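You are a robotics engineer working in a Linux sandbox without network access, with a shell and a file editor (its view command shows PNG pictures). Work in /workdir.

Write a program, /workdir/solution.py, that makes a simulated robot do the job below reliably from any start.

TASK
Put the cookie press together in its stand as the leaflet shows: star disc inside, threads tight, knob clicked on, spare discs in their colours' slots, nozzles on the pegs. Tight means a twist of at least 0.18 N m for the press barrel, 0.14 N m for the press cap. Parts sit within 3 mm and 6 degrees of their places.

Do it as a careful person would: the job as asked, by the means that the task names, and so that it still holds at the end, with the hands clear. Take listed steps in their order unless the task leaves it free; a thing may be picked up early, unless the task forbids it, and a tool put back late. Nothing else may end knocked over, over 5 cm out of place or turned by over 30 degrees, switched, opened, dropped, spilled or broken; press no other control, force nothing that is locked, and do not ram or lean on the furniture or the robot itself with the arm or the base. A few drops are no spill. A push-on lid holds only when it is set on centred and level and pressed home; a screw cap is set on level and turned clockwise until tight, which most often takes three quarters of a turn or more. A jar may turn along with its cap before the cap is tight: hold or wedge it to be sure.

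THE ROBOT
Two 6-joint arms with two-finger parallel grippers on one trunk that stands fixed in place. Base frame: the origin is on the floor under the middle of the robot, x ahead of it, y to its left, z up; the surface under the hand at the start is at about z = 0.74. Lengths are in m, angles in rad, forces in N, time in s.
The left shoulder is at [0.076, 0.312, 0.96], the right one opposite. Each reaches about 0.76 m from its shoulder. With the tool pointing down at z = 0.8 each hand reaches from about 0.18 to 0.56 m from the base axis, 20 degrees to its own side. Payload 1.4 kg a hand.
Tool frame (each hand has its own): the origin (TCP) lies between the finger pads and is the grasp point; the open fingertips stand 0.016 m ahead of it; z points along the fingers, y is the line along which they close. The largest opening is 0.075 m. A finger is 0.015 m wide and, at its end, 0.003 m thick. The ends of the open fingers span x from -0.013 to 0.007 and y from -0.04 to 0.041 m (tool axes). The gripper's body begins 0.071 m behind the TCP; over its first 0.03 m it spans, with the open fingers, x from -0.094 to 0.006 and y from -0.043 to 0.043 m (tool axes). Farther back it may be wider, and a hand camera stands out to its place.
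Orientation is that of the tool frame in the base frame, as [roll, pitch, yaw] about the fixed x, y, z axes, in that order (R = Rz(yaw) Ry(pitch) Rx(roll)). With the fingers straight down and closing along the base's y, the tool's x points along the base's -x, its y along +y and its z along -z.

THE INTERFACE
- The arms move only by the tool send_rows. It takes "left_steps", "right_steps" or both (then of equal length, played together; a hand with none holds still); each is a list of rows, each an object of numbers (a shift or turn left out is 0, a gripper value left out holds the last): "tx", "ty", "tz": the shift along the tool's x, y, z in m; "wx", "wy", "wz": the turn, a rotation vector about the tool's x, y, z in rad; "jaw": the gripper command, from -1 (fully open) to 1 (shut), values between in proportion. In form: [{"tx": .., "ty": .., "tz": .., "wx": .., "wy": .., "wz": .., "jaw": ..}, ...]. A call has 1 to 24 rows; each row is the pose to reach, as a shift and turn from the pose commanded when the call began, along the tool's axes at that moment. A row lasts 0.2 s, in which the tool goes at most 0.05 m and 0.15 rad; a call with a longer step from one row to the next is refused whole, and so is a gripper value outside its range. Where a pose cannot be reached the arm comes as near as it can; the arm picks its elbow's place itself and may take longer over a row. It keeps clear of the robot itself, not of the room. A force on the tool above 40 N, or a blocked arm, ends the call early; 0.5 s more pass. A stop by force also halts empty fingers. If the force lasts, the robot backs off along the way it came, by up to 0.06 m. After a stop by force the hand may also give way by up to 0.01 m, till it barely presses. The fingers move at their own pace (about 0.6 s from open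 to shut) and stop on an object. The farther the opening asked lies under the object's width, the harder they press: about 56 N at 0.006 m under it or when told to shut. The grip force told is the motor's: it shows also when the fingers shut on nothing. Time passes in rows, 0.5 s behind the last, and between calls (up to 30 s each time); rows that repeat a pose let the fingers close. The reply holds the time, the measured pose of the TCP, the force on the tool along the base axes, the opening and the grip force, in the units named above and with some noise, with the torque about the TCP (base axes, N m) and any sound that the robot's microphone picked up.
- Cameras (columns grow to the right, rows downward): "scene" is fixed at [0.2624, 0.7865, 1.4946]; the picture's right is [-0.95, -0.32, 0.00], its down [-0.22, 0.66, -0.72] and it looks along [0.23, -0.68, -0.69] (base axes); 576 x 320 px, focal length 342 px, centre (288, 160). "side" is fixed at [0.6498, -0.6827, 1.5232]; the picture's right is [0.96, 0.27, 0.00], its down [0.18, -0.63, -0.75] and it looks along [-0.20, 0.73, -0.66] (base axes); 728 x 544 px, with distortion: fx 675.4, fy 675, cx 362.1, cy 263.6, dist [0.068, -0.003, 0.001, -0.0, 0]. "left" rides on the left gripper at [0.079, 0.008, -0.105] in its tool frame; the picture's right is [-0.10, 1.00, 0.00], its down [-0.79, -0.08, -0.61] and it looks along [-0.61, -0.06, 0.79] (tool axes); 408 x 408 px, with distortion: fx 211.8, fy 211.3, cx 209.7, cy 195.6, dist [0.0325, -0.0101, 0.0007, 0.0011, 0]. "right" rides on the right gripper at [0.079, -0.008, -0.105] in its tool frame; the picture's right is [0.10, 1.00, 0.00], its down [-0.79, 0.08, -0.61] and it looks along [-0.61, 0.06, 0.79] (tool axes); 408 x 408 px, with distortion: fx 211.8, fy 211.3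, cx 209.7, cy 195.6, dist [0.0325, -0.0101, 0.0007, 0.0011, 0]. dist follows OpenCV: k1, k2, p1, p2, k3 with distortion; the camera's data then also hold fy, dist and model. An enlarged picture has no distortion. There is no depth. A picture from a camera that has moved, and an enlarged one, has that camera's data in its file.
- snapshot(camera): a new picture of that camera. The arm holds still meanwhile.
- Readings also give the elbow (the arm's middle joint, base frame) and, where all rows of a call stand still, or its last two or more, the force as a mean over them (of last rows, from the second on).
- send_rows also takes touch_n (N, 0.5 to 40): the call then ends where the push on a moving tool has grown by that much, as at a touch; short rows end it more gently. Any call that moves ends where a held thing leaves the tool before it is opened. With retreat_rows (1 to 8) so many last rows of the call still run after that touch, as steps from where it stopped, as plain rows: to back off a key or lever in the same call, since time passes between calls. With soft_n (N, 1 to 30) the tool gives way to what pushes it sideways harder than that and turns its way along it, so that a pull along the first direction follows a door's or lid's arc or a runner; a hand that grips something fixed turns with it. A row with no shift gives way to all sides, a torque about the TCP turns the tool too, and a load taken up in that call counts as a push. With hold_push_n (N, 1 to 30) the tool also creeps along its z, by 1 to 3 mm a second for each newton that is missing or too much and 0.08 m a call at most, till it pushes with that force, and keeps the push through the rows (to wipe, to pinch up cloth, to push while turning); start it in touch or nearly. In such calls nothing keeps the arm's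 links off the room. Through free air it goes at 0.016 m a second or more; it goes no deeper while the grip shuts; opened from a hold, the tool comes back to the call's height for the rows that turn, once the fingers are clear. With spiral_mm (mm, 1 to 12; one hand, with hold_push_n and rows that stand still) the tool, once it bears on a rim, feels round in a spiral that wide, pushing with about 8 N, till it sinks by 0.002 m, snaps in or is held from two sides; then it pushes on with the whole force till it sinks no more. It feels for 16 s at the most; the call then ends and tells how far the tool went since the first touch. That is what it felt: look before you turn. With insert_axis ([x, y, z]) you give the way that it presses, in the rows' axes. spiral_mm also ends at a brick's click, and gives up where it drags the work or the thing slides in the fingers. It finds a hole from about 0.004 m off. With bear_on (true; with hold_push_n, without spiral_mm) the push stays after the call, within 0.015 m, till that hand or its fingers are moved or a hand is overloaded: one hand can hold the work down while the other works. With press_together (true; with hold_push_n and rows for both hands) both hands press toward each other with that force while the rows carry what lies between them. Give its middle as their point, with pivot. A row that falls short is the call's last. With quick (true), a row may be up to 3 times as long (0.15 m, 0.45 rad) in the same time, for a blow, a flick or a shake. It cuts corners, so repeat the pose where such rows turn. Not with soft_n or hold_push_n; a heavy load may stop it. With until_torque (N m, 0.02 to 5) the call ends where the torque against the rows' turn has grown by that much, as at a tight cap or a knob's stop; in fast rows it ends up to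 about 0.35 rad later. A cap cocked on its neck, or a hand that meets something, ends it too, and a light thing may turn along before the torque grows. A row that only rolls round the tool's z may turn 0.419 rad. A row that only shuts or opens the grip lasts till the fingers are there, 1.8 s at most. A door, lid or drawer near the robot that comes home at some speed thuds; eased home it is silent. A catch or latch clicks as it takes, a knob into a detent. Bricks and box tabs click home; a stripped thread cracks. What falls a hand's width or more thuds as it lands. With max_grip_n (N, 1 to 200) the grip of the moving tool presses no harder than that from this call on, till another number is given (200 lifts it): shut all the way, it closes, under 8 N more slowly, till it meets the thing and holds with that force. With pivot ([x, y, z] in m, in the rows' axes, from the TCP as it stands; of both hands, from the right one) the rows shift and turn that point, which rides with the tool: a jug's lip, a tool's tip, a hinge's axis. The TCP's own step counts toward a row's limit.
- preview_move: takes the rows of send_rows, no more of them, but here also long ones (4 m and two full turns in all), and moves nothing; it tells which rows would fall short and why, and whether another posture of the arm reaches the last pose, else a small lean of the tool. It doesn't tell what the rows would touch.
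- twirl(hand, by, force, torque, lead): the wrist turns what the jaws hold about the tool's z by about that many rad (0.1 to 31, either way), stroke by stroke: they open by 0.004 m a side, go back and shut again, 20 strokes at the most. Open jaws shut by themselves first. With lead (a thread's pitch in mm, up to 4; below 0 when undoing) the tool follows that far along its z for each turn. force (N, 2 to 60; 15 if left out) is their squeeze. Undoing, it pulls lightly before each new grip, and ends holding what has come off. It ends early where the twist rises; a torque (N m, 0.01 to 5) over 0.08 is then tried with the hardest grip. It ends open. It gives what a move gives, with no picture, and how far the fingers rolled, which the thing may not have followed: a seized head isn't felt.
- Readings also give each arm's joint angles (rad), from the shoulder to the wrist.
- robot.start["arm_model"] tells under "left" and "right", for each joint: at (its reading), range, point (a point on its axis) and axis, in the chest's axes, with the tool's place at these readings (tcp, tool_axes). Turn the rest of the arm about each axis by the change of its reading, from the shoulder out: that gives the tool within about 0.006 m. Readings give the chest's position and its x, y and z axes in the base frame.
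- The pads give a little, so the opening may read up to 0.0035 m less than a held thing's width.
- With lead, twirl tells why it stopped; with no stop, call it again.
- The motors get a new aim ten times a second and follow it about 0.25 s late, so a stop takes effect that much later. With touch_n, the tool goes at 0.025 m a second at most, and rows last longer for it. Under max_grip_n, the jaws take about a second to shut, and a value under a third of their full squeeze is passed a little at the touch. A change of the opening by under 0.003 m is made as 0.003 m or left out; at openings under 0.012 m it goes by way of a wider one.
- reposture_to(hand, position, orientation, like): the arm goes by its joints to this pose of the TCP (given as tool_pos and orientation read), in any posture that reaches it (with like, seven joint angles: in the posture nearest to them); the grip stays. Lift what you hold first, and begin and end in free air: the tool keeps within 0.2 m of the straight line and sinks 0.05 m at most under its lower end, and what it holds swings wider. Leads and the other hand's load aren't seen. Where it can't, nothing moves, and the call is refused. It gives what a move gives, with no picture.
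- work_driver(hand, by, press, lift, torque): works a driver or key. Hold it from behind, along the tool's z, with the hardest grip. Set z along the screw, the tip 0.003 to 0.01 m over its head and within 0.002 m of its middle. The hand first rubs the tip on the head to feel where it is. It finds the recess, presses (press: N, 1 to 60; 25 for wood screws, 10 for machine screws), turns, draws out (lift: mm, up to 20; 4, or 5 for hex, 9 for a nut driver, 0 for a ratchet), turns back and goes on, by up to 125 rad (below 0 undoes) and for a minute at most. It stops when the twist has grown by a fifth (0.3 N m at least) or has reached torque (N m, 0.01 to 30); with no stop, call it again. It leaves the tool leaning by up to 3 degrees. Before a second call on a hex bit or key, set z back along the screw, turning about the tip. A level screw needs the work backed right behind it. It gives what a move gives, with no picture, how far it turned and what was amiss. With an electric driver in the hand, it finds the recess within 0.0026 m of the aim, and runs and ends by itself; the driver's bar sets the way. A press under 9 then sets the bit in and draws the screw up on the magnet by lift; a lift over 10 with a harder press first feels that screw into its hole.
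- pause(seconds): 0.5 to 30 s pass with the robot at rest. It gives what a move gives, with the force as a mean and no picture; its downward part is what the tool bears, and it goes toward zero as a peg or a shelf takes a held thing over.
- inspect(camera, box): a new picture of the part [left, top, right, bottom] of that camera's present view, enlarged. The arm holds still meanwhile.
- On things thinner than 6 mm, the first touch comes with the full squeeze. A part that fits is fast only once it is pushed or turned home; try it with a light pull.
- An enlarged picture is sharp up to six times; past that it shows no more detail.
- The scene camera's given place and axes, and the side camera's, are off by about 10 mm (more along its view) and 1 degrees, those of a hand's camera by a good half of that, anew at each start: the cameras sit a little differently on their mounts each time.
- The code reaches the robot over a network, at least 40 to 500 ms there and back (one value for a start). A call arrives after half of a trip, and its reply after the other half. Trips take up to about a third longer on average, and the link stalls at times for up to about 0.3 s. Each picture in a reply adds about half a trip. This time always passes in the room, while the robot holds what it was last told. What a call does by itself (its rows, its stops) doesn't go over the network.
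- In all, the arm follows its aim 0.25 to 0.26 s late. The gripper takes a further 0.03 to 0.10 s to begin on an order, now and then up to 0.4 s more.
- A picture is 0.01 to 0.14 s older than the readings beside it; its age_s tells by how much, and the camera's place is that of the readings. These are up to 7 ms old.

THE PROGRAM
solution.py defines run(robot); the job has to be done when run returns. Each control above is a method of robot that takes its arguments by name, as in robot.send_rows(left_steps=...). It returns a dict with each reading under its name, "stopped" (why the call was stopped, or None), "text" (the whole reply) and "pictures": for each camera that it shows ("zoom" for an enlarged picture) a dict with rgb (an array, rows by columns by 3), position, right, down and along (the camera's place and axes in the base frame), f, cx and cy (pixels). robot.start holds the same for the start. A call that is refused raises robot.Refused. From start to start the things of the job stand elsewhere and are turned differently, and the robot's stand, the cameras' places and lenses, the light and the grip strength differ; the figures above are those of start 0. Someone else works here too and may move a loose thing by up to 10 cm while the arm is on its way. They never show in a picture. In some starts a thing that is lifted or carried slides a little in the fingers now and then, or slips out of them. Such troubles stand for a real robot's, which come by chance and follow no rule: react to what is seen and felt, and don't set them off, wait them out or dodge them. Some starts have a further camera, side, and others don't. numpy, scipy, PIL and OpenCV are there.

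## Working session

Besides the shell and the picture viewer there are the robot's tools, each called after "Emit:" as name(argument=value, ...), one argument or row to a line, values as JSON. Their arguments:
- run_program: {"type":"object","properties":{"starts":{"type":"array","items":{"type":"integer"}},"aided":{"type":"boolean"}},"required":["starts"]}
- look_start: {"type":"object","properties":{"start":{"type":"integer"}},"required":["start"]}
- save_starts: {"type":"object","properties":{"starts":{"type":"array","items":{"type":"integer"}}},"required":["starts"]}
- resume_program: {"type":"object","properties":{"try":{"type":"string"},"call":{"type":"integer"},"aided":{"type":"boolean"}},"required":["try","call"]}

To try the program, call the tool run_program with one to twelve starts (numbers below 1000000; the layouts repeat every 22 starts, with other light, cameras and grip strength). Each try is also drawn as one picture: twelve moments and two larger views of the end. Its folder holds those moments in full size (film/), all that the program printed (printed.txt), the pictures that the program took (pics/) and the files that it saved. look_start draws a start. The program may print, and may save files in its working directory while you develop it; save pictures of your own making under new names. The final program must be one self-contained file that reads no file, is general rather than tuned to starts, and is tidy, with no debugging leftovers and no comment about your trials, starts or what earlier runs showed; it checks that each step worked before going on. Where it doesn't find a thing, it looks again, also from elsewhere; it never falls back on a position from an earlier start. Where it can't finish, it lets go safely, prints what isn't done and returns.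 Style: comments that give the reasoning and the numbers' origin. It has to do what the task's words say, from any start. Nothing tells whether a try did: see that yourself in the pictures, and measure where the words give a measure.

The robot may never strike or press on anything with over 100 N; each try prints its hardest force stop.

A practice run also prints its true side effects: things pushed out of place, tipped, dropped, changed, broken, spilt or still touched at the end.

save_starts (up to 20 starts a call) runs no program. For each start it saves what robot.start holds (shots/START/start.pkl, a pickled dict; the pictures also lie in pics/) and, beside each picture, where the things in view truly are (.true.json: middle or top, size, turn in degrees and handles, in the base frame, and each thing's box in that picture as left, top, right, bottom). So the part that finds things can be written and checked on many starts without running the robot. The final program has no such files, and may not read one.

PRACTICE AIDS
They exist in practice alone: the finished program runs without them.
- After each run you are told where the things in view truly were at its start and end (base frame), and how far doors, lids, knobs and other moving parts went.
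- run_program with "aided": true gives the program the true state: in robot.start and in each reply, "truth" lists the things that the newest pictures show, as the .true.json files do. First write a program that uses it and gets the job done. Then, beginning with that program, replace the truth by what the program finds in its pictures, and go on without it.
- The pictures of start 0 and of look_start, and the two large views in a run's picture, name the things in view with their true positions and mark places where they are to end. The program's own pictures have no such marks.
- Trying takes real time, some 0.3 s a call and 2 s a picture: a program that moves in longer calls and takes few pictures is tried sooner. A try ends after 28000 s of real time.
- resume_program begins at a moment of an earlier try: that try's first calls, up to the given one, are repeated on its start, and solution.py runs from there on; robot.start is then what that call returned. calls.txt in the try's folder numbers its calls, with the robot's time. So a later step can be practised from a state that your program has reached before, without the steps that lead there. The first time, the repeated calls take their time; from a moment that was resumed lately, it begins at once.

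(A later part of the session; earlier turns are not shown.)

```bash
cd /workdir; cat src/80_job.py; cat dev/build.py dev/hooks.py dev/m0.py dev/k.sh dev/ed.py dev/util.py
```

```text
# --------------------------------------------------------------------------
# The job.
# --------------------------------------------------------------------------

@dataclass
class Seat:
    pose: np.ndarray  # in the stand's frame
    entry: float  # mm above where it is let go, at which a part is clear of what it goes into
    guided: float  # mm above there from which it is guided, and is pressed instead of steered
    guides: tuple = ()  # the parts that it meets on its way in
    push: float = LIGHT
    snaps: bool = False
    sink: float = 0  # mm that it sinks after it is let go
    twist: float = 0  # N m, from the task
    wrench: list = None  # the grips to screw it by


# In the order of the leaflet's steps.
SEATS = {
    **{f"{colour} disc": Seat(on_edge(SLOT_X, y, DECK), 14, 2) for colour, y in zip(("red", "blue", "green"), SLOT_YS)},
    **{name: Seat(shift(x * MM, y * MM, DECK * MM), 13, 4) for name, (x, y) in zip(NOZZLES, PEGS)},
    "ring": Seat(shift(z=DECK * MM), 8, 2),
    # The ring has no room for fingers beside the disc, so that is let go in its mouth.
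    "star disc": Seat(shift(z=21 * MM), 0, 0, ("ring",), push=0, sink=23),
    "barrel": Seat(shift(z=23 * MM), 9, 2, ("ring",), sink=6.5, twist=0.18, wrench=side_grips(48, 72, 6, 0, (-90, 90))),
    "plunger": Seat(shift(z=23.3 * MM), 85, 81, ("barrel",), FIRM),
    "cap": Seat(shift(z=96 * MM), 35, 3, ("plunger", "barrel"), sink=5.5, twist=0.14,
                wrench=side_grips(58, 9, 9, 0, (-90, 90))),
    "knob": Seat(shift(z=124 * MM), 12, 5, ("plunger",), FIRM, snaps=True),
}
PRESS = [*SEATS][6:]  # each of these goes onto the one before
ENCLOSED = {"star disc": "barrel", "plunger": "barrel"}  # hardly to be seen once that part is on
PATIENCE = 6  # setbacks with one part before it is given up


class Job:
    def __init__(self, robot):
        self.robot, self.bench = robot, Bench(robot)
        self.calibration = Calibration(self.bench)
        self.survey = Survey(self.bench)
        self.planner = Planner(self.bench)
        self.eyes = Eyes(self.bench)
        self.hands = Hands(self.bench, self.planner, self.eyes)
        self.done, self.setbacks, self.arrow_read = set(), Counter(), False

    def seat(self, name, above=0.0):
        pose = shift(z=above * MM) @ self.bench.things["stand"].pose @ SEATS[name].pose
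        return Thing(name, KINDS[name].shape, pose)

    def sits(self, name, across, above, tilt):
        """Whether a part is at its seat, within so many millimetres and degrees."""
        if name not in self.bench.things:
            return False
        step = KINDS[name].offset(self.seat(name), self.bench.things[name]) / spread(1, 1, 1, 1)
        return np.hypot(*step[:2]) < across and -5 < step[2] < above and np.linalg.norm(step[3:]) < tilt

    def take_stock(self):
        """Find all that is not in a hand, and see whether what was done still holds."""
        things = self.bench.things
        self.calibration.run()
        self.survey.look_round()
        things.pop("towel", None)
        for name in KINDS:
            held = any(load.name == name for load in self.bench.loads())
            if not held and not {name, ENCLOSED.get(name)} <= self.done:
                self.survey.find_part(name, self.seat(name).pose)
                if not self.sits(name, 5, 5, 15):
                    self.done.discard(name)
            if name in self.done:
                things[name] = self.seat(name)
        self.survey.find_towel()
        if "barrel" in things and "barrel" not in self.done:
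            sense = sum(arrow_sense(view, things["barrel"], self.bench.around("barrel")) for view in self.survey.views)
            things["barrel"], self.arrow_read = things["barrel"] if sense >= 0 else upended(things["barrel"]), sense != 0
        self.bench.explored, self.survey.views = True, []

    def bring(self, target):
        """Get a part into a hand in which it can go to its target. Returns that arm."""
        for _ in range(8):
            arm = next((arm for arm in self.bench.arms if arm.held), None)
            if arm and target.name == "barrel" and not self.arrow_read:
                self.hands.show_barrel(arm)
                self.arrow_read = True
            if not arm and target.name not in self.bench.things:
                raise Setback(f"the {target.name} is not to be seen")
            start = hold_of(arm) if arm else self.bench.things[target.name]
            steps, cost = self.planner.plan(start, target)
            note("plan", target.name, cost, *map(show, steps))
            if not steps:
                break
            if steps[0] is target:
                return arm
            if not arm:
                self.hands.take(steps[0], start)
            elif isinstance(steps[0], Hold):
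                self.hands.pass_over(start, steps[0])
            else:
                self.hands.set_down(arm, steps[0])
        raise Setback(f"no way to get the {target.name} to its place")

    def insert(self, name):
        seat = SEATS[name]
        goal = self.seat(name, seat.sink)
        if seat.push == FIRM and self.sits(name, 6, seat.guided + 2, 12):
            # A push fit that has begun to take must not be lifted: the press would come along.
            arm = self.regrip(self.eyes.examine(name), goal)
            tool = displaced(arm.load, KINDS[name].offset(arm.load, goal)).pose @ inverse(arm.held.pose)
            point = arm.held.pose[:3, 3]
        else:
            arm = self.bring(goal)
            tool, point = self.hands.line_up(arm, goal, seat.entry * MM, [self.seat(guide) for guide in seat.guides])
        if seat.push == FIRM:
            try:
                home = self.hands.lower(arm, tool, point, seat)
            finally:
                self.hands.let_go(arm)
            if seat.snaps and not home:
                raise Setback(f"the {name} does not click")
        elif seat.push:
            if not self.hands.lower(arm, tool, point, seat):
                self.eyes.check_load(arm, self.eyes.watching(arm.load))
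                if arm.load.middle[2] > goal.middle[2] + 3 * MM:
                    raise Setback(f"the {name} does not go in")
            self.hands.let_go(arm)
        else:
            arm.creep(tool, point, -UP)
            self.hands.let_go(arm)
            self.bench.things[name] = self.seat(name)

    def regrip(self, thing, goal):
        """Take hold of a part where it is, in a way that also suits its goal. Returns that arm."""
        holds = [Hold(arm, grip) for arm in self.bench.arms for grip in KINDS[thing.name].grips]
        hold = min(holds, key=lambda hold: self.planner.stance(hold, thing)[1] + self.planner.stance(hold, goal)[1])
        self.hands.seize(hold, thing)
        return hold.arm

    def fit(self, name):
        """Do a part's step of the leaflet, going on from wherever that has got to."""
        seat = SEATS[name]
        loose = seat.sink * (seat.twist > 0) + 2.5
        if self.sits(name, 6, loose + 4, 15):
            self.eyes.examine(name)
        if seat.snaps or not self.sits(name, 3, loose, 6):
            self.insert(name)
            self.eyes.examine(name)
        note("INSERTED", name, KINDS[name].offset(self.seat(name), self.bench.things[name]) / spread(1, 1, 1, 1), tr(name, "stand"))
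        if seat.twist and self.sits(name, 4, loose, 6):
            self.hands.screw(self.seat(name, seat.sink / 2), seat.wrench, seat.twist)
            self.bench.things[name] = self.seat(name)
            self.eyes.examine(name)
            note("SCREWED", name, KINDS[name].offset(self.seat(name), self.bench.things[name]) / spread(1, 1, 1, 1), tr(name, "stand"))
        if not self.sits(name, 3, 2.5, 6):  # the task's limits
            raise Setback(f"the {name} does not sit right")
        self.bench.things[name] = self.seat(name)
        self.done.add(name)

    def back_off(self):
        """Get the hands clear after a setback."""
        for arm in self.bench.arms:
            if arm.width < EMPTY:
                arm.held = None
        for arm in sorted(self.bench.arms, key=lambda arm: arm.held is not None):
            with suppress(Setback, self.robot.Refused):
                if len(self.bench.loads()) == 2:
                    self.hands.let_go(arm)
                elif arm.clearance(arm.q[None], arm.width, self.bench.obstacles(arm), arm.held) < 0.015:
                    arm.glide(0.03 * UP if arm.held else rotate(arm.tool, STANDOFF[:3, 3]), PADS)

    def pending(self):
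        """The steps that are left and can be tried; a part that is in a hand goes first."""
        names = [name for name in SEATS if name not in self.done and self.setbacks[name] < PATIENCE]
        names = [name for name in names if name not in PRESS or self.done >= {*PRESS[:PRESS.index(name)]}]
        held = [load.name for load in self.bench.loads()]
        return [name for name in names if name in held or not held]

    def run(self, stocked=False):
        while self.setbacks["survey"] < PATIENCE:
            step = "survey"
            try:
                stocked or self.take_stock()
                stocked = False
                if not self.pending():
                    break
                while self.pending():
                    step = self.pending()[0]
                    note(checkpoint(self, step))
                    self.fit(step)
            except (Setback, self.robot.Refused) as setback:
                print(f"Setback: {setback}")
                note("SETBACK", step, setback, traceback.extract_tb(setback.__traceback__)[-3:])
                self.back_off()
            self.setbacks[step] += 1
        for arm in self.bench.arms:
            self.bench.park(arm)
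        missing = [name for name in SEATS if name not in self.done]
        print(f"Not done: {', '.join(missing)}" if missing else "The cookie press is put together.")


def run(robot):
    Job(robot).run()
"""build.py [final | <devmain file>]: concatenate src into solution.py"""
import glob,sys
src=''.join(open(f).read() for f in sorted(glob.glob('/workdir/src/*.py')))
open('/workdir/dev/lib.py','w').write(src+'\n\ndef note(*a,**k): pass\n')
if len(sys.argv)>1:
    if sys.argv[1]=='final':
        out=''.join(l for l in src.splitlines(True) if not l.strip().startswith('note(')).rstrip()+'\n'
    else:
        out=src+'\n'+open('/workdir/dev/hooks.py').read()+'\n'+open(sys.argv[1]).read()+'\nrun=wrap(run)\n'
    open('/workdir/solution.py','w').write(out)
import pickle, time, traceback
np.set_printoptions(precision=1,suppress=True,linewidth=200)
class _Rec:
    def __init__(s,r):
        s.r=r;s.start=r.start;s.Refused=r.Refused;s.log=[];s.views=[];s.n=0;s.t=r.start.get('t',0);s.truth=r.start.get('truth');s.simreal=0
    def __getattr__(s,name):
        def f(**k):
            s.n+=1;t=time.time();o=getattr(s.r,name)(**k);s.simreal+=time.time()-t;s.t=o.get('t',s.t)
            if o.get('truth'): s.truth=o['truth']
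            s.log.append((s.n,name,k,{a:b for a,b in o.items() if a!='pictures'}))
            if name!='inspect':
                ex=[l for l in o['text'].split('\n') if not l.startswith(('t:','left_','right_','chest','left joints allow','right joints allow'))]
                if ex: note('   <<',name,' | '.join(ex))
            return o
        return f
_R=None;_F=None;_T0=time.time()
def tr(*words):
    al={'red disc':'heart','blue disc':'flower','green disc':'bar disc'};words=[al.get(w,'nozzle' if 'nozzle' in w else w) for w in words]
    return ' | '.join(f"{w} {t['centre']} y{t['yaw']:.0f} t{t['tilt']}" for w in words for t in _R.truth or [] if w in t['name'])
def fresh(arm,*words):
    if not _R.truth: return ''
    arm.look(box=(0,0,400,400));return tr(*words)
def note(*a,thing=None,views=1):
    if thing is not None:
        for v in _R.views[-views:]: v.setdefault('things',[]).append((thing.name,thing.pose.copy()))
    print(f'[{_R.n} {_R.t:.0f}s]',*[round(float(x),4) if isinstance(x,(float,np.floating)) else ' '.join(str(x).split()) if isinstance(x,np.ndarray) else x for x in a],file=_F,flush=True)
_look=Arm.look;_pan=Arm.panorama
def _look2(self,*a,**k):
    v=_look(self,*a,**k)
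    return v if 'box' in k else _keep(self,v)
Arm.panorama=lambda self,*a:_keep(self,_pan(self,*a))
def _keep(self,v):
    _R.views.append(dict(n=_R.n,side=self.side,q=self.q,width=self.width,pose=v.pose,mount=self.model.mount.copy(),rgb=cv2.imencode('.png',v.rgb)[1],f=v.focal,c=v.centre+.5,tag=globals().get('TAG'),errors=self.model.errors.copy(),base=self.model.base.copy(),truth=_R.log[-1][3].get('truth'),held=(self.held.name,self.held.pose.copy()) if self.held else None,readings={a:b for a,b in self.readings.items() if a.startswith(('left_','right_','chest'))}))
    return v
Arm.look=_look2
def wrap(f):
    def g(robot):
        global _R,_F
        _R=_Rec(robot);_F=open('log.txt','w')
        try: f(_R)
        except Exception:
            note(traceback.format_exc());print(traceback.format_exc()[-600:])
        finally:
            note('real',round(time.time()-_T0),'in calls',round(_R.simreal))
            pickle.dump(dict(log=_R.log,views=_R.views,start=robot.start,extra=globals().get('EXTRA')),open('log.pkl','wb'))
    return g
exec(open('/workdir/dev/world.py').read())
EXTRA={}
def _shapes(): return {k:v for k,v in globals().items() if isinstance(v,Shape)}
def checkpoint(job,label):
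    b=job.bench;b.arms[0].call('pause',seconds=.5);S={id(v):k for k,v in _shapes().items()}
    enc=lambda t:(t.name,S.get(id(t.shape)) or [s.corners for s in t.shape.solids],t.pose.copy())
    EXTRA.setdefault('cp',{})[_R.n]=dict(label=label,things=[enc(t) for t in b.things.values()],readings={k:v for k,v in b.arms[0].readings.items() if k!='pictures'},done=set(job.done),arrow=job.arrow_read,
        arms=[dict(errors=a.model.errors.copy(),mount=a.model.mount,base=a.model.base,held=a.held and enc(a.held),sight=list(job.calibration.sightings[a]),d={k:np.copy(getattr(a,k)) for k in('aim','lag')},known=a.aim_known) for a in b.arms])
    return 'CHECKPOINT '+label
def restore(robot,folder,n):
    L=pickle.load(open(f'/workdir/runs/{folder}/log.pkl','rb'));c=L['extra']['cp'][n];robot.start=L['extra'].get('start',L['start']);EXTRA['start']=robot.start;job=Job(robot);b=job.bench;robot.n=n
    dec=lambda e:Thing(e[0],_shapes()[e[1]] if isinstance(e[1],str) else Shape([Solid(c/MM) for c in e[1]]),e[2])
    b.things.clear();b.things.update({e[0]:dec(e) for e in c['things']});b.arms[0].readings.update(c['readings']);job.done=set(c['done']);job.arrow_read=c.get('arrow',True);b.explored=True
    for a,s in zip(b.arms,c['arms']):
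        a.model.set_errors(s['errors']);a.model.mount=s['mount'];a.model.base=s.get('base',a.model.base);a.held=s['held'] and dec(s['held']);job.calibration.sightings[a]=s['sight'];a.__dict__.update(s['d']);a.aim_known=s['known']
    return job

#!/bin/bash
# k.sh RUN [START]: key lines
for d in /workdir/runs/$(printf %03d $1)_start${2:-*}; do echo "== $d"; grep -h 'plan\|SETBACK\|INSERTED\|SCREWED\|<<\|real\|Error\|sweep' $d/log.txt | grep -v 'plan [a-z ]* [0-9.]* ([^ ]*)$' | sed 's/ | stand.*//; s/<FrameSummary file solution.py, line//g; s/\(INSERTED [a-z]* nozzle [^]]*\]\).*/\1/; s/ [0-9]*s\]/]/' | cut -c1-${W:-200}; done
def sub(p,*pairs):
    p='/workdir/src/'+p if not p.startswith('/') else p
    import glob;p=glob.glob(p+'*')[0];s=open(p).read()
    for a,b in zip(pairs[::2],pairs[1::2]):
        if isinstance(a,tuple):
            i=s.index(a[0]);j=s.index(a[1],i+1) if a[1] else len(s);s=s[:i]+b+s[j:]
        else:
            assert s.count(a)==1,(p,s.count(a),a);s=s.replace(a,b)
    open(p,'w').write(s)
import sys,os,glob,json,pickle,time
sys.path.insert(0,'/workdir/dev')
os.system('python3 /workdir/dev/build.py')
import lib
from lib import *
from mont import mont
from summ import truth
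np.set_printoptions(precision=3,suppress=True,linewidth=200)
def picture(f):
    c={k:(np.array(v) if isinstance(v,list) else v) for k,v in json.load(open(f[:-4]+'.json')).items()}
    im=cv2.imread(f)[...,::-1]
    if 'dist' in c:
        K=np.array([[c['f'],0,c['cx']-.5],[0,c.get('fy',c['f']),c['cy']-.5],[0,0,1]]);K2=K.copy();K2[1,1]=c['f']
        m=cv2.initUndistortRectifyMap(K,c['dist'].astype(float),None,K2,im.shape[1::-1],cv2.CV_32FC1);im=cv2.remap(im,*m,cv2.INTER_CUBIC,borderMode=cv2.BORDER_REPLICATE)
    c['rgb']=im;return c
def draw(v,things,k=2,others=(),gamma=.8,crop=None):
    im=cv2.resize((255*(v.rgb[...,::-1]/255.)**gamma).astype(np.uint8),None,fx=k,fy=k,interpolation=cv2.INTER_CUBIC)
    for t in things:
        for u in Trace(v,t,[o for o in others if o is not t]).pixels: cv2.circle(im,tuple(np.round(((u+.5)*k-.5)*16).astype(int)),int(8*k),(255,0,255),-1,cv2.LINE_AA,4)
    if crop is not None:
        u=(v.project(things[0].middle)*k).astype(int);r=int(crop*v.scale(things[0].middle)*k);im=cv2.getRectSubPix(im,(2*r,2*r),(float(u[0]),float(u[1])))
    return im
def rundir(n): return glob.glob(f'/workdir/runs/{int(n[0]):03d}_start{n[1]}' if isinstance(n,tuple) else f'/workdir/runs/{int(n):03d}_*')[0]
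class Fake:
    class Refused(Exception): pass
    def __init__(s,start): s.start=start
class Run:
    def __init__(s,n):
        s.dir=rundir(n);s.__dict__.update(pickle.load(open(s.dir+'/log.pkl','rb')));s.no=int(s.dir.split('start')[-1].split('_')[0])
        s.start=(s.extra or {}).get('start',s.start);s.readings=dict(s.start);s.arms={h:Arm(Fake(s.start),h,s.readings) for h in('left','right')};s.byn={v['n']:v for v in s.views}
    def view(s,r,own=True):
        if not isinstance(r,dict): r=s.byn[r]
        a=s.arms[r['side']];s.readings.update(r['readings'])
        if own: a.model.set_errors(r['errors']);a.model.mount=r['mount'];a.model.base=r.get('base',a.model.base)
        v=View(dict(rgb=cv2.imdecode(r['rgb'],1),f=r['f'],cx=r['c'][0],cy=r['c'][1]),a.model.camera(a.q),[*a.body()[:2],a.palm_front()]);v.rec=r;v.arm=a;return v
def offline(folder,n):
    """the job as it stood at a checkpoint"""
    src=open('/workdir/dev/hooks.py').read();ns=vars(lib);ns['pickle']=pickle;exec(src[src.index("exec(open"):],ns)
    return ns['restore'](Fake(None),folder,n)
```

```bash
cd /workdir; cat src/10_shapes.py src/15_parts.py
```

```text
# --------------------------------------------------------------------------
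# Shapes: edges to match in pictures, convex solids that hide and obstruct.
# The builders take millimetres and degrees.
# --------------------------------------------------------------------------

class Solid:
    """A convex body; one can see through it along a bore about its z axis."""

    def __init__(self, corners, bore=0.0):
        hull = ConvexHull(np.asarray(corners, float) * MM)
        self.corners = hull.points[hull.vertices]
        self.faces = hull.points[hull.simplices]
        self.planes = np.unique(hull.equations.round(6), axis=0)
        self.middle = (self.corners.min(0) + self.corners.max(0)) / 2
        self.radius = np.linalg.norm(self.corners - self.middle, axis=1).max()
        self.bore = bore * MM

    def distance(self, points):
        """Signed distance; off a corner it errs on the near, safe side."""
        return (self.planes[:, :3] @ points.T + self.planes[:, 3:]).max(0)

    def hides(self, eye, points):
        # Shrunk by 0.6 mm, so that a body does not hide its own rounded edges.
        outside = self.planes[:, :3] @ eye + self.planes[:, 3] + 0.6 * MM
        rate = (points - eye) @ self.planes[:, :3].T + 1e-12
        enter = np.where(rate < 0, -outside / rate, 0).max(1).clip(0, 1)
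        leave = np.where(rate > 0, -outside / rate, 1).min(1).clip(0, 1)
        hidden = enter < leave
        if self.bore:
            off_axis = [np.hypot(*(eye + (points - eye) * t[:, None]).T[:2]) for t in (enter, leave)]
            hidden &= np.maximum(*off_axis) > self.bore + 0.6 * MM
        return hidden

    def skin(self, pitch):
        """Points all over the surface, about a pitch apart."""
        points = []
        for a, b, c in self.faces:
            n = int(2 * max(map(np.linalg.norm, (a - b, b - c, c - a))) / pitch) + 1
            i, j = np.triu_indices(n + 1)
            points.append(a + np.outer(i / n, b - a) + np.outer(1 - j / n, c - a))
        points = np.vstack(points)
        # In each cell keep the point on the most faces, so the edges survive.
        faces = (np.abs(points @ self.planes[:, :3].T + self.planes[:, 3]) < 1e-5).sum(1)
        points = points[np.argsort(-faces, kind="stable")]
        _, first = np.unique((points / pitch).round(), axis=0, return_index=True)
        return np.unique(np.vstack([self.corners, points[first]]).round(6), axis=0)


def polygon(radius, sides, x=0.0, y=0.0):
    angles = np.arange(sides) * 2 * np.pi / sides
    return np.c_[x + radius * np.cos(angles), y + radius * np.sin(angles)]


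def rectangle(length, width, x=0.0, y=0.0):
    return np.array([(-1, -1), (1, -1), (1, 1), (-1, 1)]) * (length / 2, width / 2) + (x, y)


def prism(outline, low, high, bore=0.0):
    return Solid([(*corner, z) for corner in outline for z in (low, high)], bore)


def turned(profile, bore=0.0, x=0.0, y=0.0):
    """A solid of revolution from (radius, height) pairs."""
    return Solid([(*corner, z) for r, z in profile for corner in polygon(r, 16, x, y)], bore)


def edge_rows(points, along, face_a, face_b, fillet=0.0):
    """Rows of: the fillet's centre, the edge's direction, both normals, fillet."""
    points, along, face_a, face_b = np.broadcast_arrays(points, along, face_a, face_b)
    centres = points - fillet * (face_a + face_b) / (1 + dot(face_a, face_b))[:, None]
    return np.c_[centres * MM, along, face_a, face_b, np.full(len(points), fillet * MM)]


def level_edges(points, outward, z, faces, fillet):
    """`faces` are the slopes of the two normals: 0 is outward, 90 is up."""
    outward = np.c_[outward, np.zeros(len(points))]
    a, b = (outward * np.cos(slope * DEG) + UP * np.sin(slope * DEG) for slope in faces)
    return edge_rows(np.c_[points, np.full(len(points), z)], np.cross(UP, outward), a, b, fillet)


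def strew(a, b, pitch):
    a, b = np.asarray(a, float), np.asarray(b, float)
    count = max(1, round(np.linalg.norm(b - a) / pitch))
    return a + np.outer((np.arange(count) + 0.7) / (count + 0.4), b - a)


def rim(outline, z, faces, fillet=0.0, pitch=5.0):
    rows = []
    for a, b in zip(outline, np.roll(outline, -1, axis=0)):
        points = strew(a, b, pitch)
        outward = np.tile(unit(b - a)[::-1] * (1, -1), (len(points), 1))
        rows.append(level_edges(points, outward, z, faces, fillet))
    return np.vstack(rows)


def circle(radius, z, faces, fillet=0.0, count=36, x=0.0, y=0.0):
    return level_edges(polygon(radius, count, x, y), polygon(1, count), z, faces, fillet)


def uprights(outline, low, high, fillet=0.0, pitch=5.0):
    outward = np.c_[unit(np.roll(outline, -1, axis=0) - outline)[:, ::-1] * (1, -1), np.zeros(len(outline))]
    return np.vstack([
        edge_rows(strew((*corner, low), (*corner, high), pitch), UP, outward[i - 1], outward[i], fillet)
        for i, corner in enumerate(outline)])


def flank(low, high, pitch=3.5, x=0.0, y=0.0):
    """A cone between two (radius, height) pairs; its outline depends on the eye."""
    points = strew(low, high, pitch)
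    normal = unit(np.subtract(high, low))[::-1] * (1, -1)
    return np.c_[points * MM, np.tile([*normal, x * MM, y * MM], (len(points), 1))]


TOP, BOTTOM, FOOT = (0, 90), (-90, 0), (0, 0)  # the faces that meet in an edge
ON_TOP, UNDERNEATH = (90, 90), (-90, -90)


class Shape:
    def __init__(self, solids, edges=(), flanks=()):
        self.solids = solids
        self.edges = np.vstack([np.zeros((0, 13)), *edges])
        self.flanks = np.vstack([np.zeros((0, 6)), *flanks])
        self.corners = np.vstack([solid.corners for solid in solids])
        self.middle = (self.corners.min(0) + self.corners.max(0)) / 2
        self.radius = np.linalg.norm(self.corners - self.middle, axis=1).max()

    @cached_property
    def skin(self):
        return np.vstack([solid.skin(np.clip(solid.radius / 3.5, 5 * MM, 25 * MM)) for solid in self.solids])

    def outline(self, eye):
        """Points and directions of the edges that are turned toward an eye."""
        centre, along, a, b, fillet = np.split(self.edges, [3, 6, 9, 12], axis=1)
        sight = unit(eye - centre)
        sees_a, sees_b = dot(a, sight) > 0.03, dot(b, sight) > 0.03
        grazing = unit(np.cross(along, sight))
        grazing *= np.sign(dot(grazing, a + b))[:, None]
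        both = sees_a & sees_b
        points = centre + fillet * np.where(both[:, None], unit(a + b), grazing)
        # A well rounded edge shows only where it is the silhouette.
        shown = (sees_a | sees_b) & ~(both & (fillet[:, 0] > 2 * MM))
        points, directions = [points[shown]], [along[shown]]

        r, z, out, up, x, y = self.flanks.T
        cosine = (out * r - up * (eye[2] - z)) / (out * np.hypot(eye[0] - x, eye[1] - y) + 1e-9)
        for side in (-1, 1):
            angle = np.arctan2(eye[1] - y, eye[0] - x) + side * np.arccos(cosine.clip(-1, 1))
            cos, sin = np.cos(angle), np.sin(angle)
            points.append(np.c_[x + r * cos, y + r * sin, z][np.abs(cosine) < 1])
            directions.append(np.c_[-up * cos, -up * sin, out][np.abs(cosine) < 1])
        return np.vstack(points), np.vstack(directions)


@dataclass(eq=False)
class Thing:
    name: str
    shape: Shape
    pose: np.ndarray

    def at(self, pose):
        return Thing(self.name, self.shape, pose)

    @property
    def middle(self):
        return carry(self.pose, self.shape.middle)

    @property
    def axis(self):
        return self.pose[:3, 2]

    @property
    def corners(self):
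        return carry(self.pose, self.shape.corners)

    def hides(self, eye, points):
        back = inverse(self.pose)
        eye, points = carry(back, eye), carry(back, points)
        rays = unit(points - eye)
        hidden = np.zeros(len(points), bool)
        for solid in self.shape.solids:
            to_middle = solid.middle - eye
            near = to_middle @ to_middle - (rays @ to_middle).clip(0) ** 2 < solid.radius ** 2
            if near.any():
                hidden[near] |= solid.hides(eye, points[near])
        return hidden

    def distance(self, points, limit):
        """Signed distance of points from the thing, cut off at a limit."""
        result = np.full(len(points), limit)
        offset = points - self.middle
        close = np.flatnonzero(dot(offset, offset) < (self.shape.radius + limit) ** 2)
        local = carry(inverse(self.pose), points[close])
        for solid in self.shape.solids if len(close) else ():
            inside = ((local > solid.corners.min(0) - limit) & (local < solid.corners.max(0) + limit)).all(1)
            if inside.any():
                result[close[inside]] = np.minimum(result[close[inside]], solid.distance(local[inside]))
        return result


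def room_about(shape, poses, obstacles, limit=0.03):
    """Distance from the table and the obstacles for each pose of a shape."""
    room = (carry(poses, shape.corners)[..., 2].min(1) - TABLE).clip(None, limit)
    middles = carry(poses, shape.middle)
    for thing in obstacles:
        close = thing.distance(middles, shape.radius + limit) < shape.radius + limit
        if close.any():
            points = carry(poses[close], shape.skin)
            distances = thing.distance(points.reshape(-1, 3), limit).reshape(len(points), -1)
            room[close] = np.minimum(room[close], distances.min(1))
    return room


# --------------------------------------------------------------------------
# The things of the job, measured in enlarged pictures. A part's z axis points
# up when it is assembled, and its origin is at the middle of its lower end.
# --------------------------------------------------------------------------

DECK = 18.0  # top of the stand's plate
PEGS = [(-60, -24), (-105, -24), (-85, 26)]
SLOT_X, SLOT_YS = 88.0, (33, 0, -33)
HOLDER_SPOTS, TRIVET = [(55, -20), (55, 20), (55, 60)], (58, -70)  # on the slotted board
BOARDS = ("first board", "second board")


def stand_shape():
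    plate, wall = rectangle(260, 110), polygon(41.1, 6)
    solids = [prism(plate, 0, DECK), prism(wall, DECK - 2, 26, bore=33)]
    # An edge in a shaded corner shows half a millimetre up the wall.
    edges = [rim(plate, DECK - 0.4, TOP, 1.2, 10), rim(rectangle(259, 109), -0.4, FOOT, pitch=20),
             rim(wall, 26, TOP), rim(wall, DECK + 0.5, FOOT, pitch=10),
             rim(polygon(36.5, 6), 26, (180, 90)), rim(polygon(34.2, 6), DECK + 0.5, (180, 180), pitch=10)]
    flanks = []
    for y in SLOT_YS:
        holder = rectangle(55.1, 10.2, SLOT_X, y)
        solids.append(prism(holder, DECK - 2, 32))
        edges += [rim(holder, 32, TOP, pitch=6), rim(holder, DECK + 0.5, FOOT, pitch=6), uprights(holder, DECK, 32)]
    for x, y in PEGS:
        profile = [(8.3, DECK), (8.3, 27.3), (5.5, 30.5)]
        solids.append(turned(profile, x=x, y=y))
        edges += [circle(5.5, 30.5, (40, 90), count=12, x=x, y=y), circle(8.3, DECK, FOOT, count=14, x=x, y=y)]
        flanks += [flank(low, high, 3, x, y) for low, high in zip(profile, profile[1:])]
    return Shape(solids, edges, flanks)


def board_shapes():
    """The plain drying board, the slotted one's disc holders and trivet, and both together."""
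    slab = rectangle(210, 210)
    plain = Shape([prism(slab, 0, 10)], [rim(slab, 10, TOP, 1, 10), rim(slab, 0.5, FOOT, pitch=20)])
    outlines = [rectangle(55.1, 10.2, x, y) for x, y in HOLDER_SPOTS]
    holders = Shape([*(prism(outline, 8, 24) for outline in outlines), turned([(18, 8), (18, 19.5)], 0, *TRIVET)],
                    [rim(outline, z, faces, pitch=10) for outline in outlines for z, faces in ((24, TOP), (10, FOOT))])
    return plain, holders, Shape(plain.solids + holders.solids, [plain.edges, holders.edges])


def on_edge(x, y, floor):
    """The pose of a disc that stands in a slot."""
    return shift(x * MM, y * MM, (floor + 23.5) * MM) @ rx(np.pi / 2) @ shift(z=-MM)


def leaflet_shape():
    """A card on a prop, leaning back 30 degrees from the middle of its lower edge."""
    outline = np.array([(55, 210, 95), (0, 210, 0), (0, -210, 0), (55, -210, 95)])
    front = unit(np.array([-95, 0, 55]))
    return Shape([Solid([(x, y, z) for x, z in ((0, 0), (153, 265), (193, 0)) for y in (-210, 210)])],
                 [edge_rows(strew(a, b, np.linalg.norm(b - a) / 25), unit(b - a), front, front)
                  for a, b in zip(outline, outline[1:])])


STAND, LEAFLET = stand_shape(), leaflet_shape()
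PLAIN_BOARD, HOLDERS, SLOTTED_BOARD = board_shapes()
RACKS = [*(on_edge(x, y, 10) for x, y in HOLDER_SPOTS), shift(*np.r_[TRIVET, 19.5] * MM)]  # where discs dry
HEXAGON = polygon(33.5, 6)
RING = Shape([prism(HEXAGON, 3, 20, bore=26.6), prism(HEXAGON, 0, 4, bore=19.3)],
             [rim(HEXAGON, 20, TOP, 0.5), rim(HEXAGON, 0, BOTTOM, 0.5), uprights(HEXAGON, 0, 20, 2.1),
              circle(26.6, 20, ON_TOP), circle(19.3, 3.5, ON_TOP, count=24), circle(19.3, 0, UNDERNEATH)])
DISC = Shape([turned([(23.5, 0), (23.5, 2)])],
             [circle(23.5, 2, TOP, 0.4, count=48), circle(23.5, 0, BOTTOM, 0.4, count=48)])
NOZZLE = Shape([turned([(12.5, 0), (12.5, 14), (4.5, 42)])],
               [circle(12.5, 0, BOTTOM, count=24), circle(12.5, 14, (0, 16), 3, count=24),
                circle(3.2, 42, ON_TOP, count=8), circle(9.8, 0.5, UNDERNEATH, count=18)],
               [flank((12.5, 0), (12.5, 14)), flank((12.5, 14), (4.5, 42))])
BARREL = Shape([turned([(24, 0), (24, 85)], bore=21)],
               [circle(r, end - up * chamfer, (up * a, up * b)) for end, up in ((0, -1), (85, 1))
                for r, chamfer, a, b in ((24, 1, 0, 45), (23, 0, 45, 90), (22, 0, 90, 90), (21, 1, 135, 135))],
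               [flank((24, 3), (24, 82), 4)])
PLUNGER = Shape([turned([(18.5, 0), (20.5, 2), (20.5, 12)]), turned([(4.5, 10), (4.5, 110), (2.8, 112.5)])],
                [circle(20.4, 12, TOP, 0.5), circle(20.5, 2, (-45, 0)), circle(18.5, 0, (-90, -45), count=18),
                 circle(2.9, 112.5, (35, 90), count=8), circle(4.5, 110, (0, 35), count=10)],
                [flank((20.5, 2), (20.5, 12)), flank((4.5, 12), (4.5, 110))])
CAP = Shape([turned([(29, 0), (29, 15), (27, 17)])],
            [circle(27, 17, (45, 90)), circle(28.7, 15.3, (0, 45)), circle(28.7, 0, BOTTOM),
             circle(5.25, 17, ON_TOP, count=16), circle(26, 0, UNDERNEATH)],
            [flank((28.7, 0), (28.7, 15.3))])
KNOB = Shape([turned([(11, 8), (19, 13), (19, 22.5), (18, 25), (15.5, 26)]), turned([(11, 0), (11, 10)])],
             [circle(19, 26, TOP, 3.5), circle(19, 13, (-58, 0), 2.1), circle(11, 0, BOTTOM, count=20),
              circle(6.3, 0, UNDERNEATH, count=10)],
             [flank((19, 14), (19, 22.5)), flank((11, 0), (11, 8))])
```

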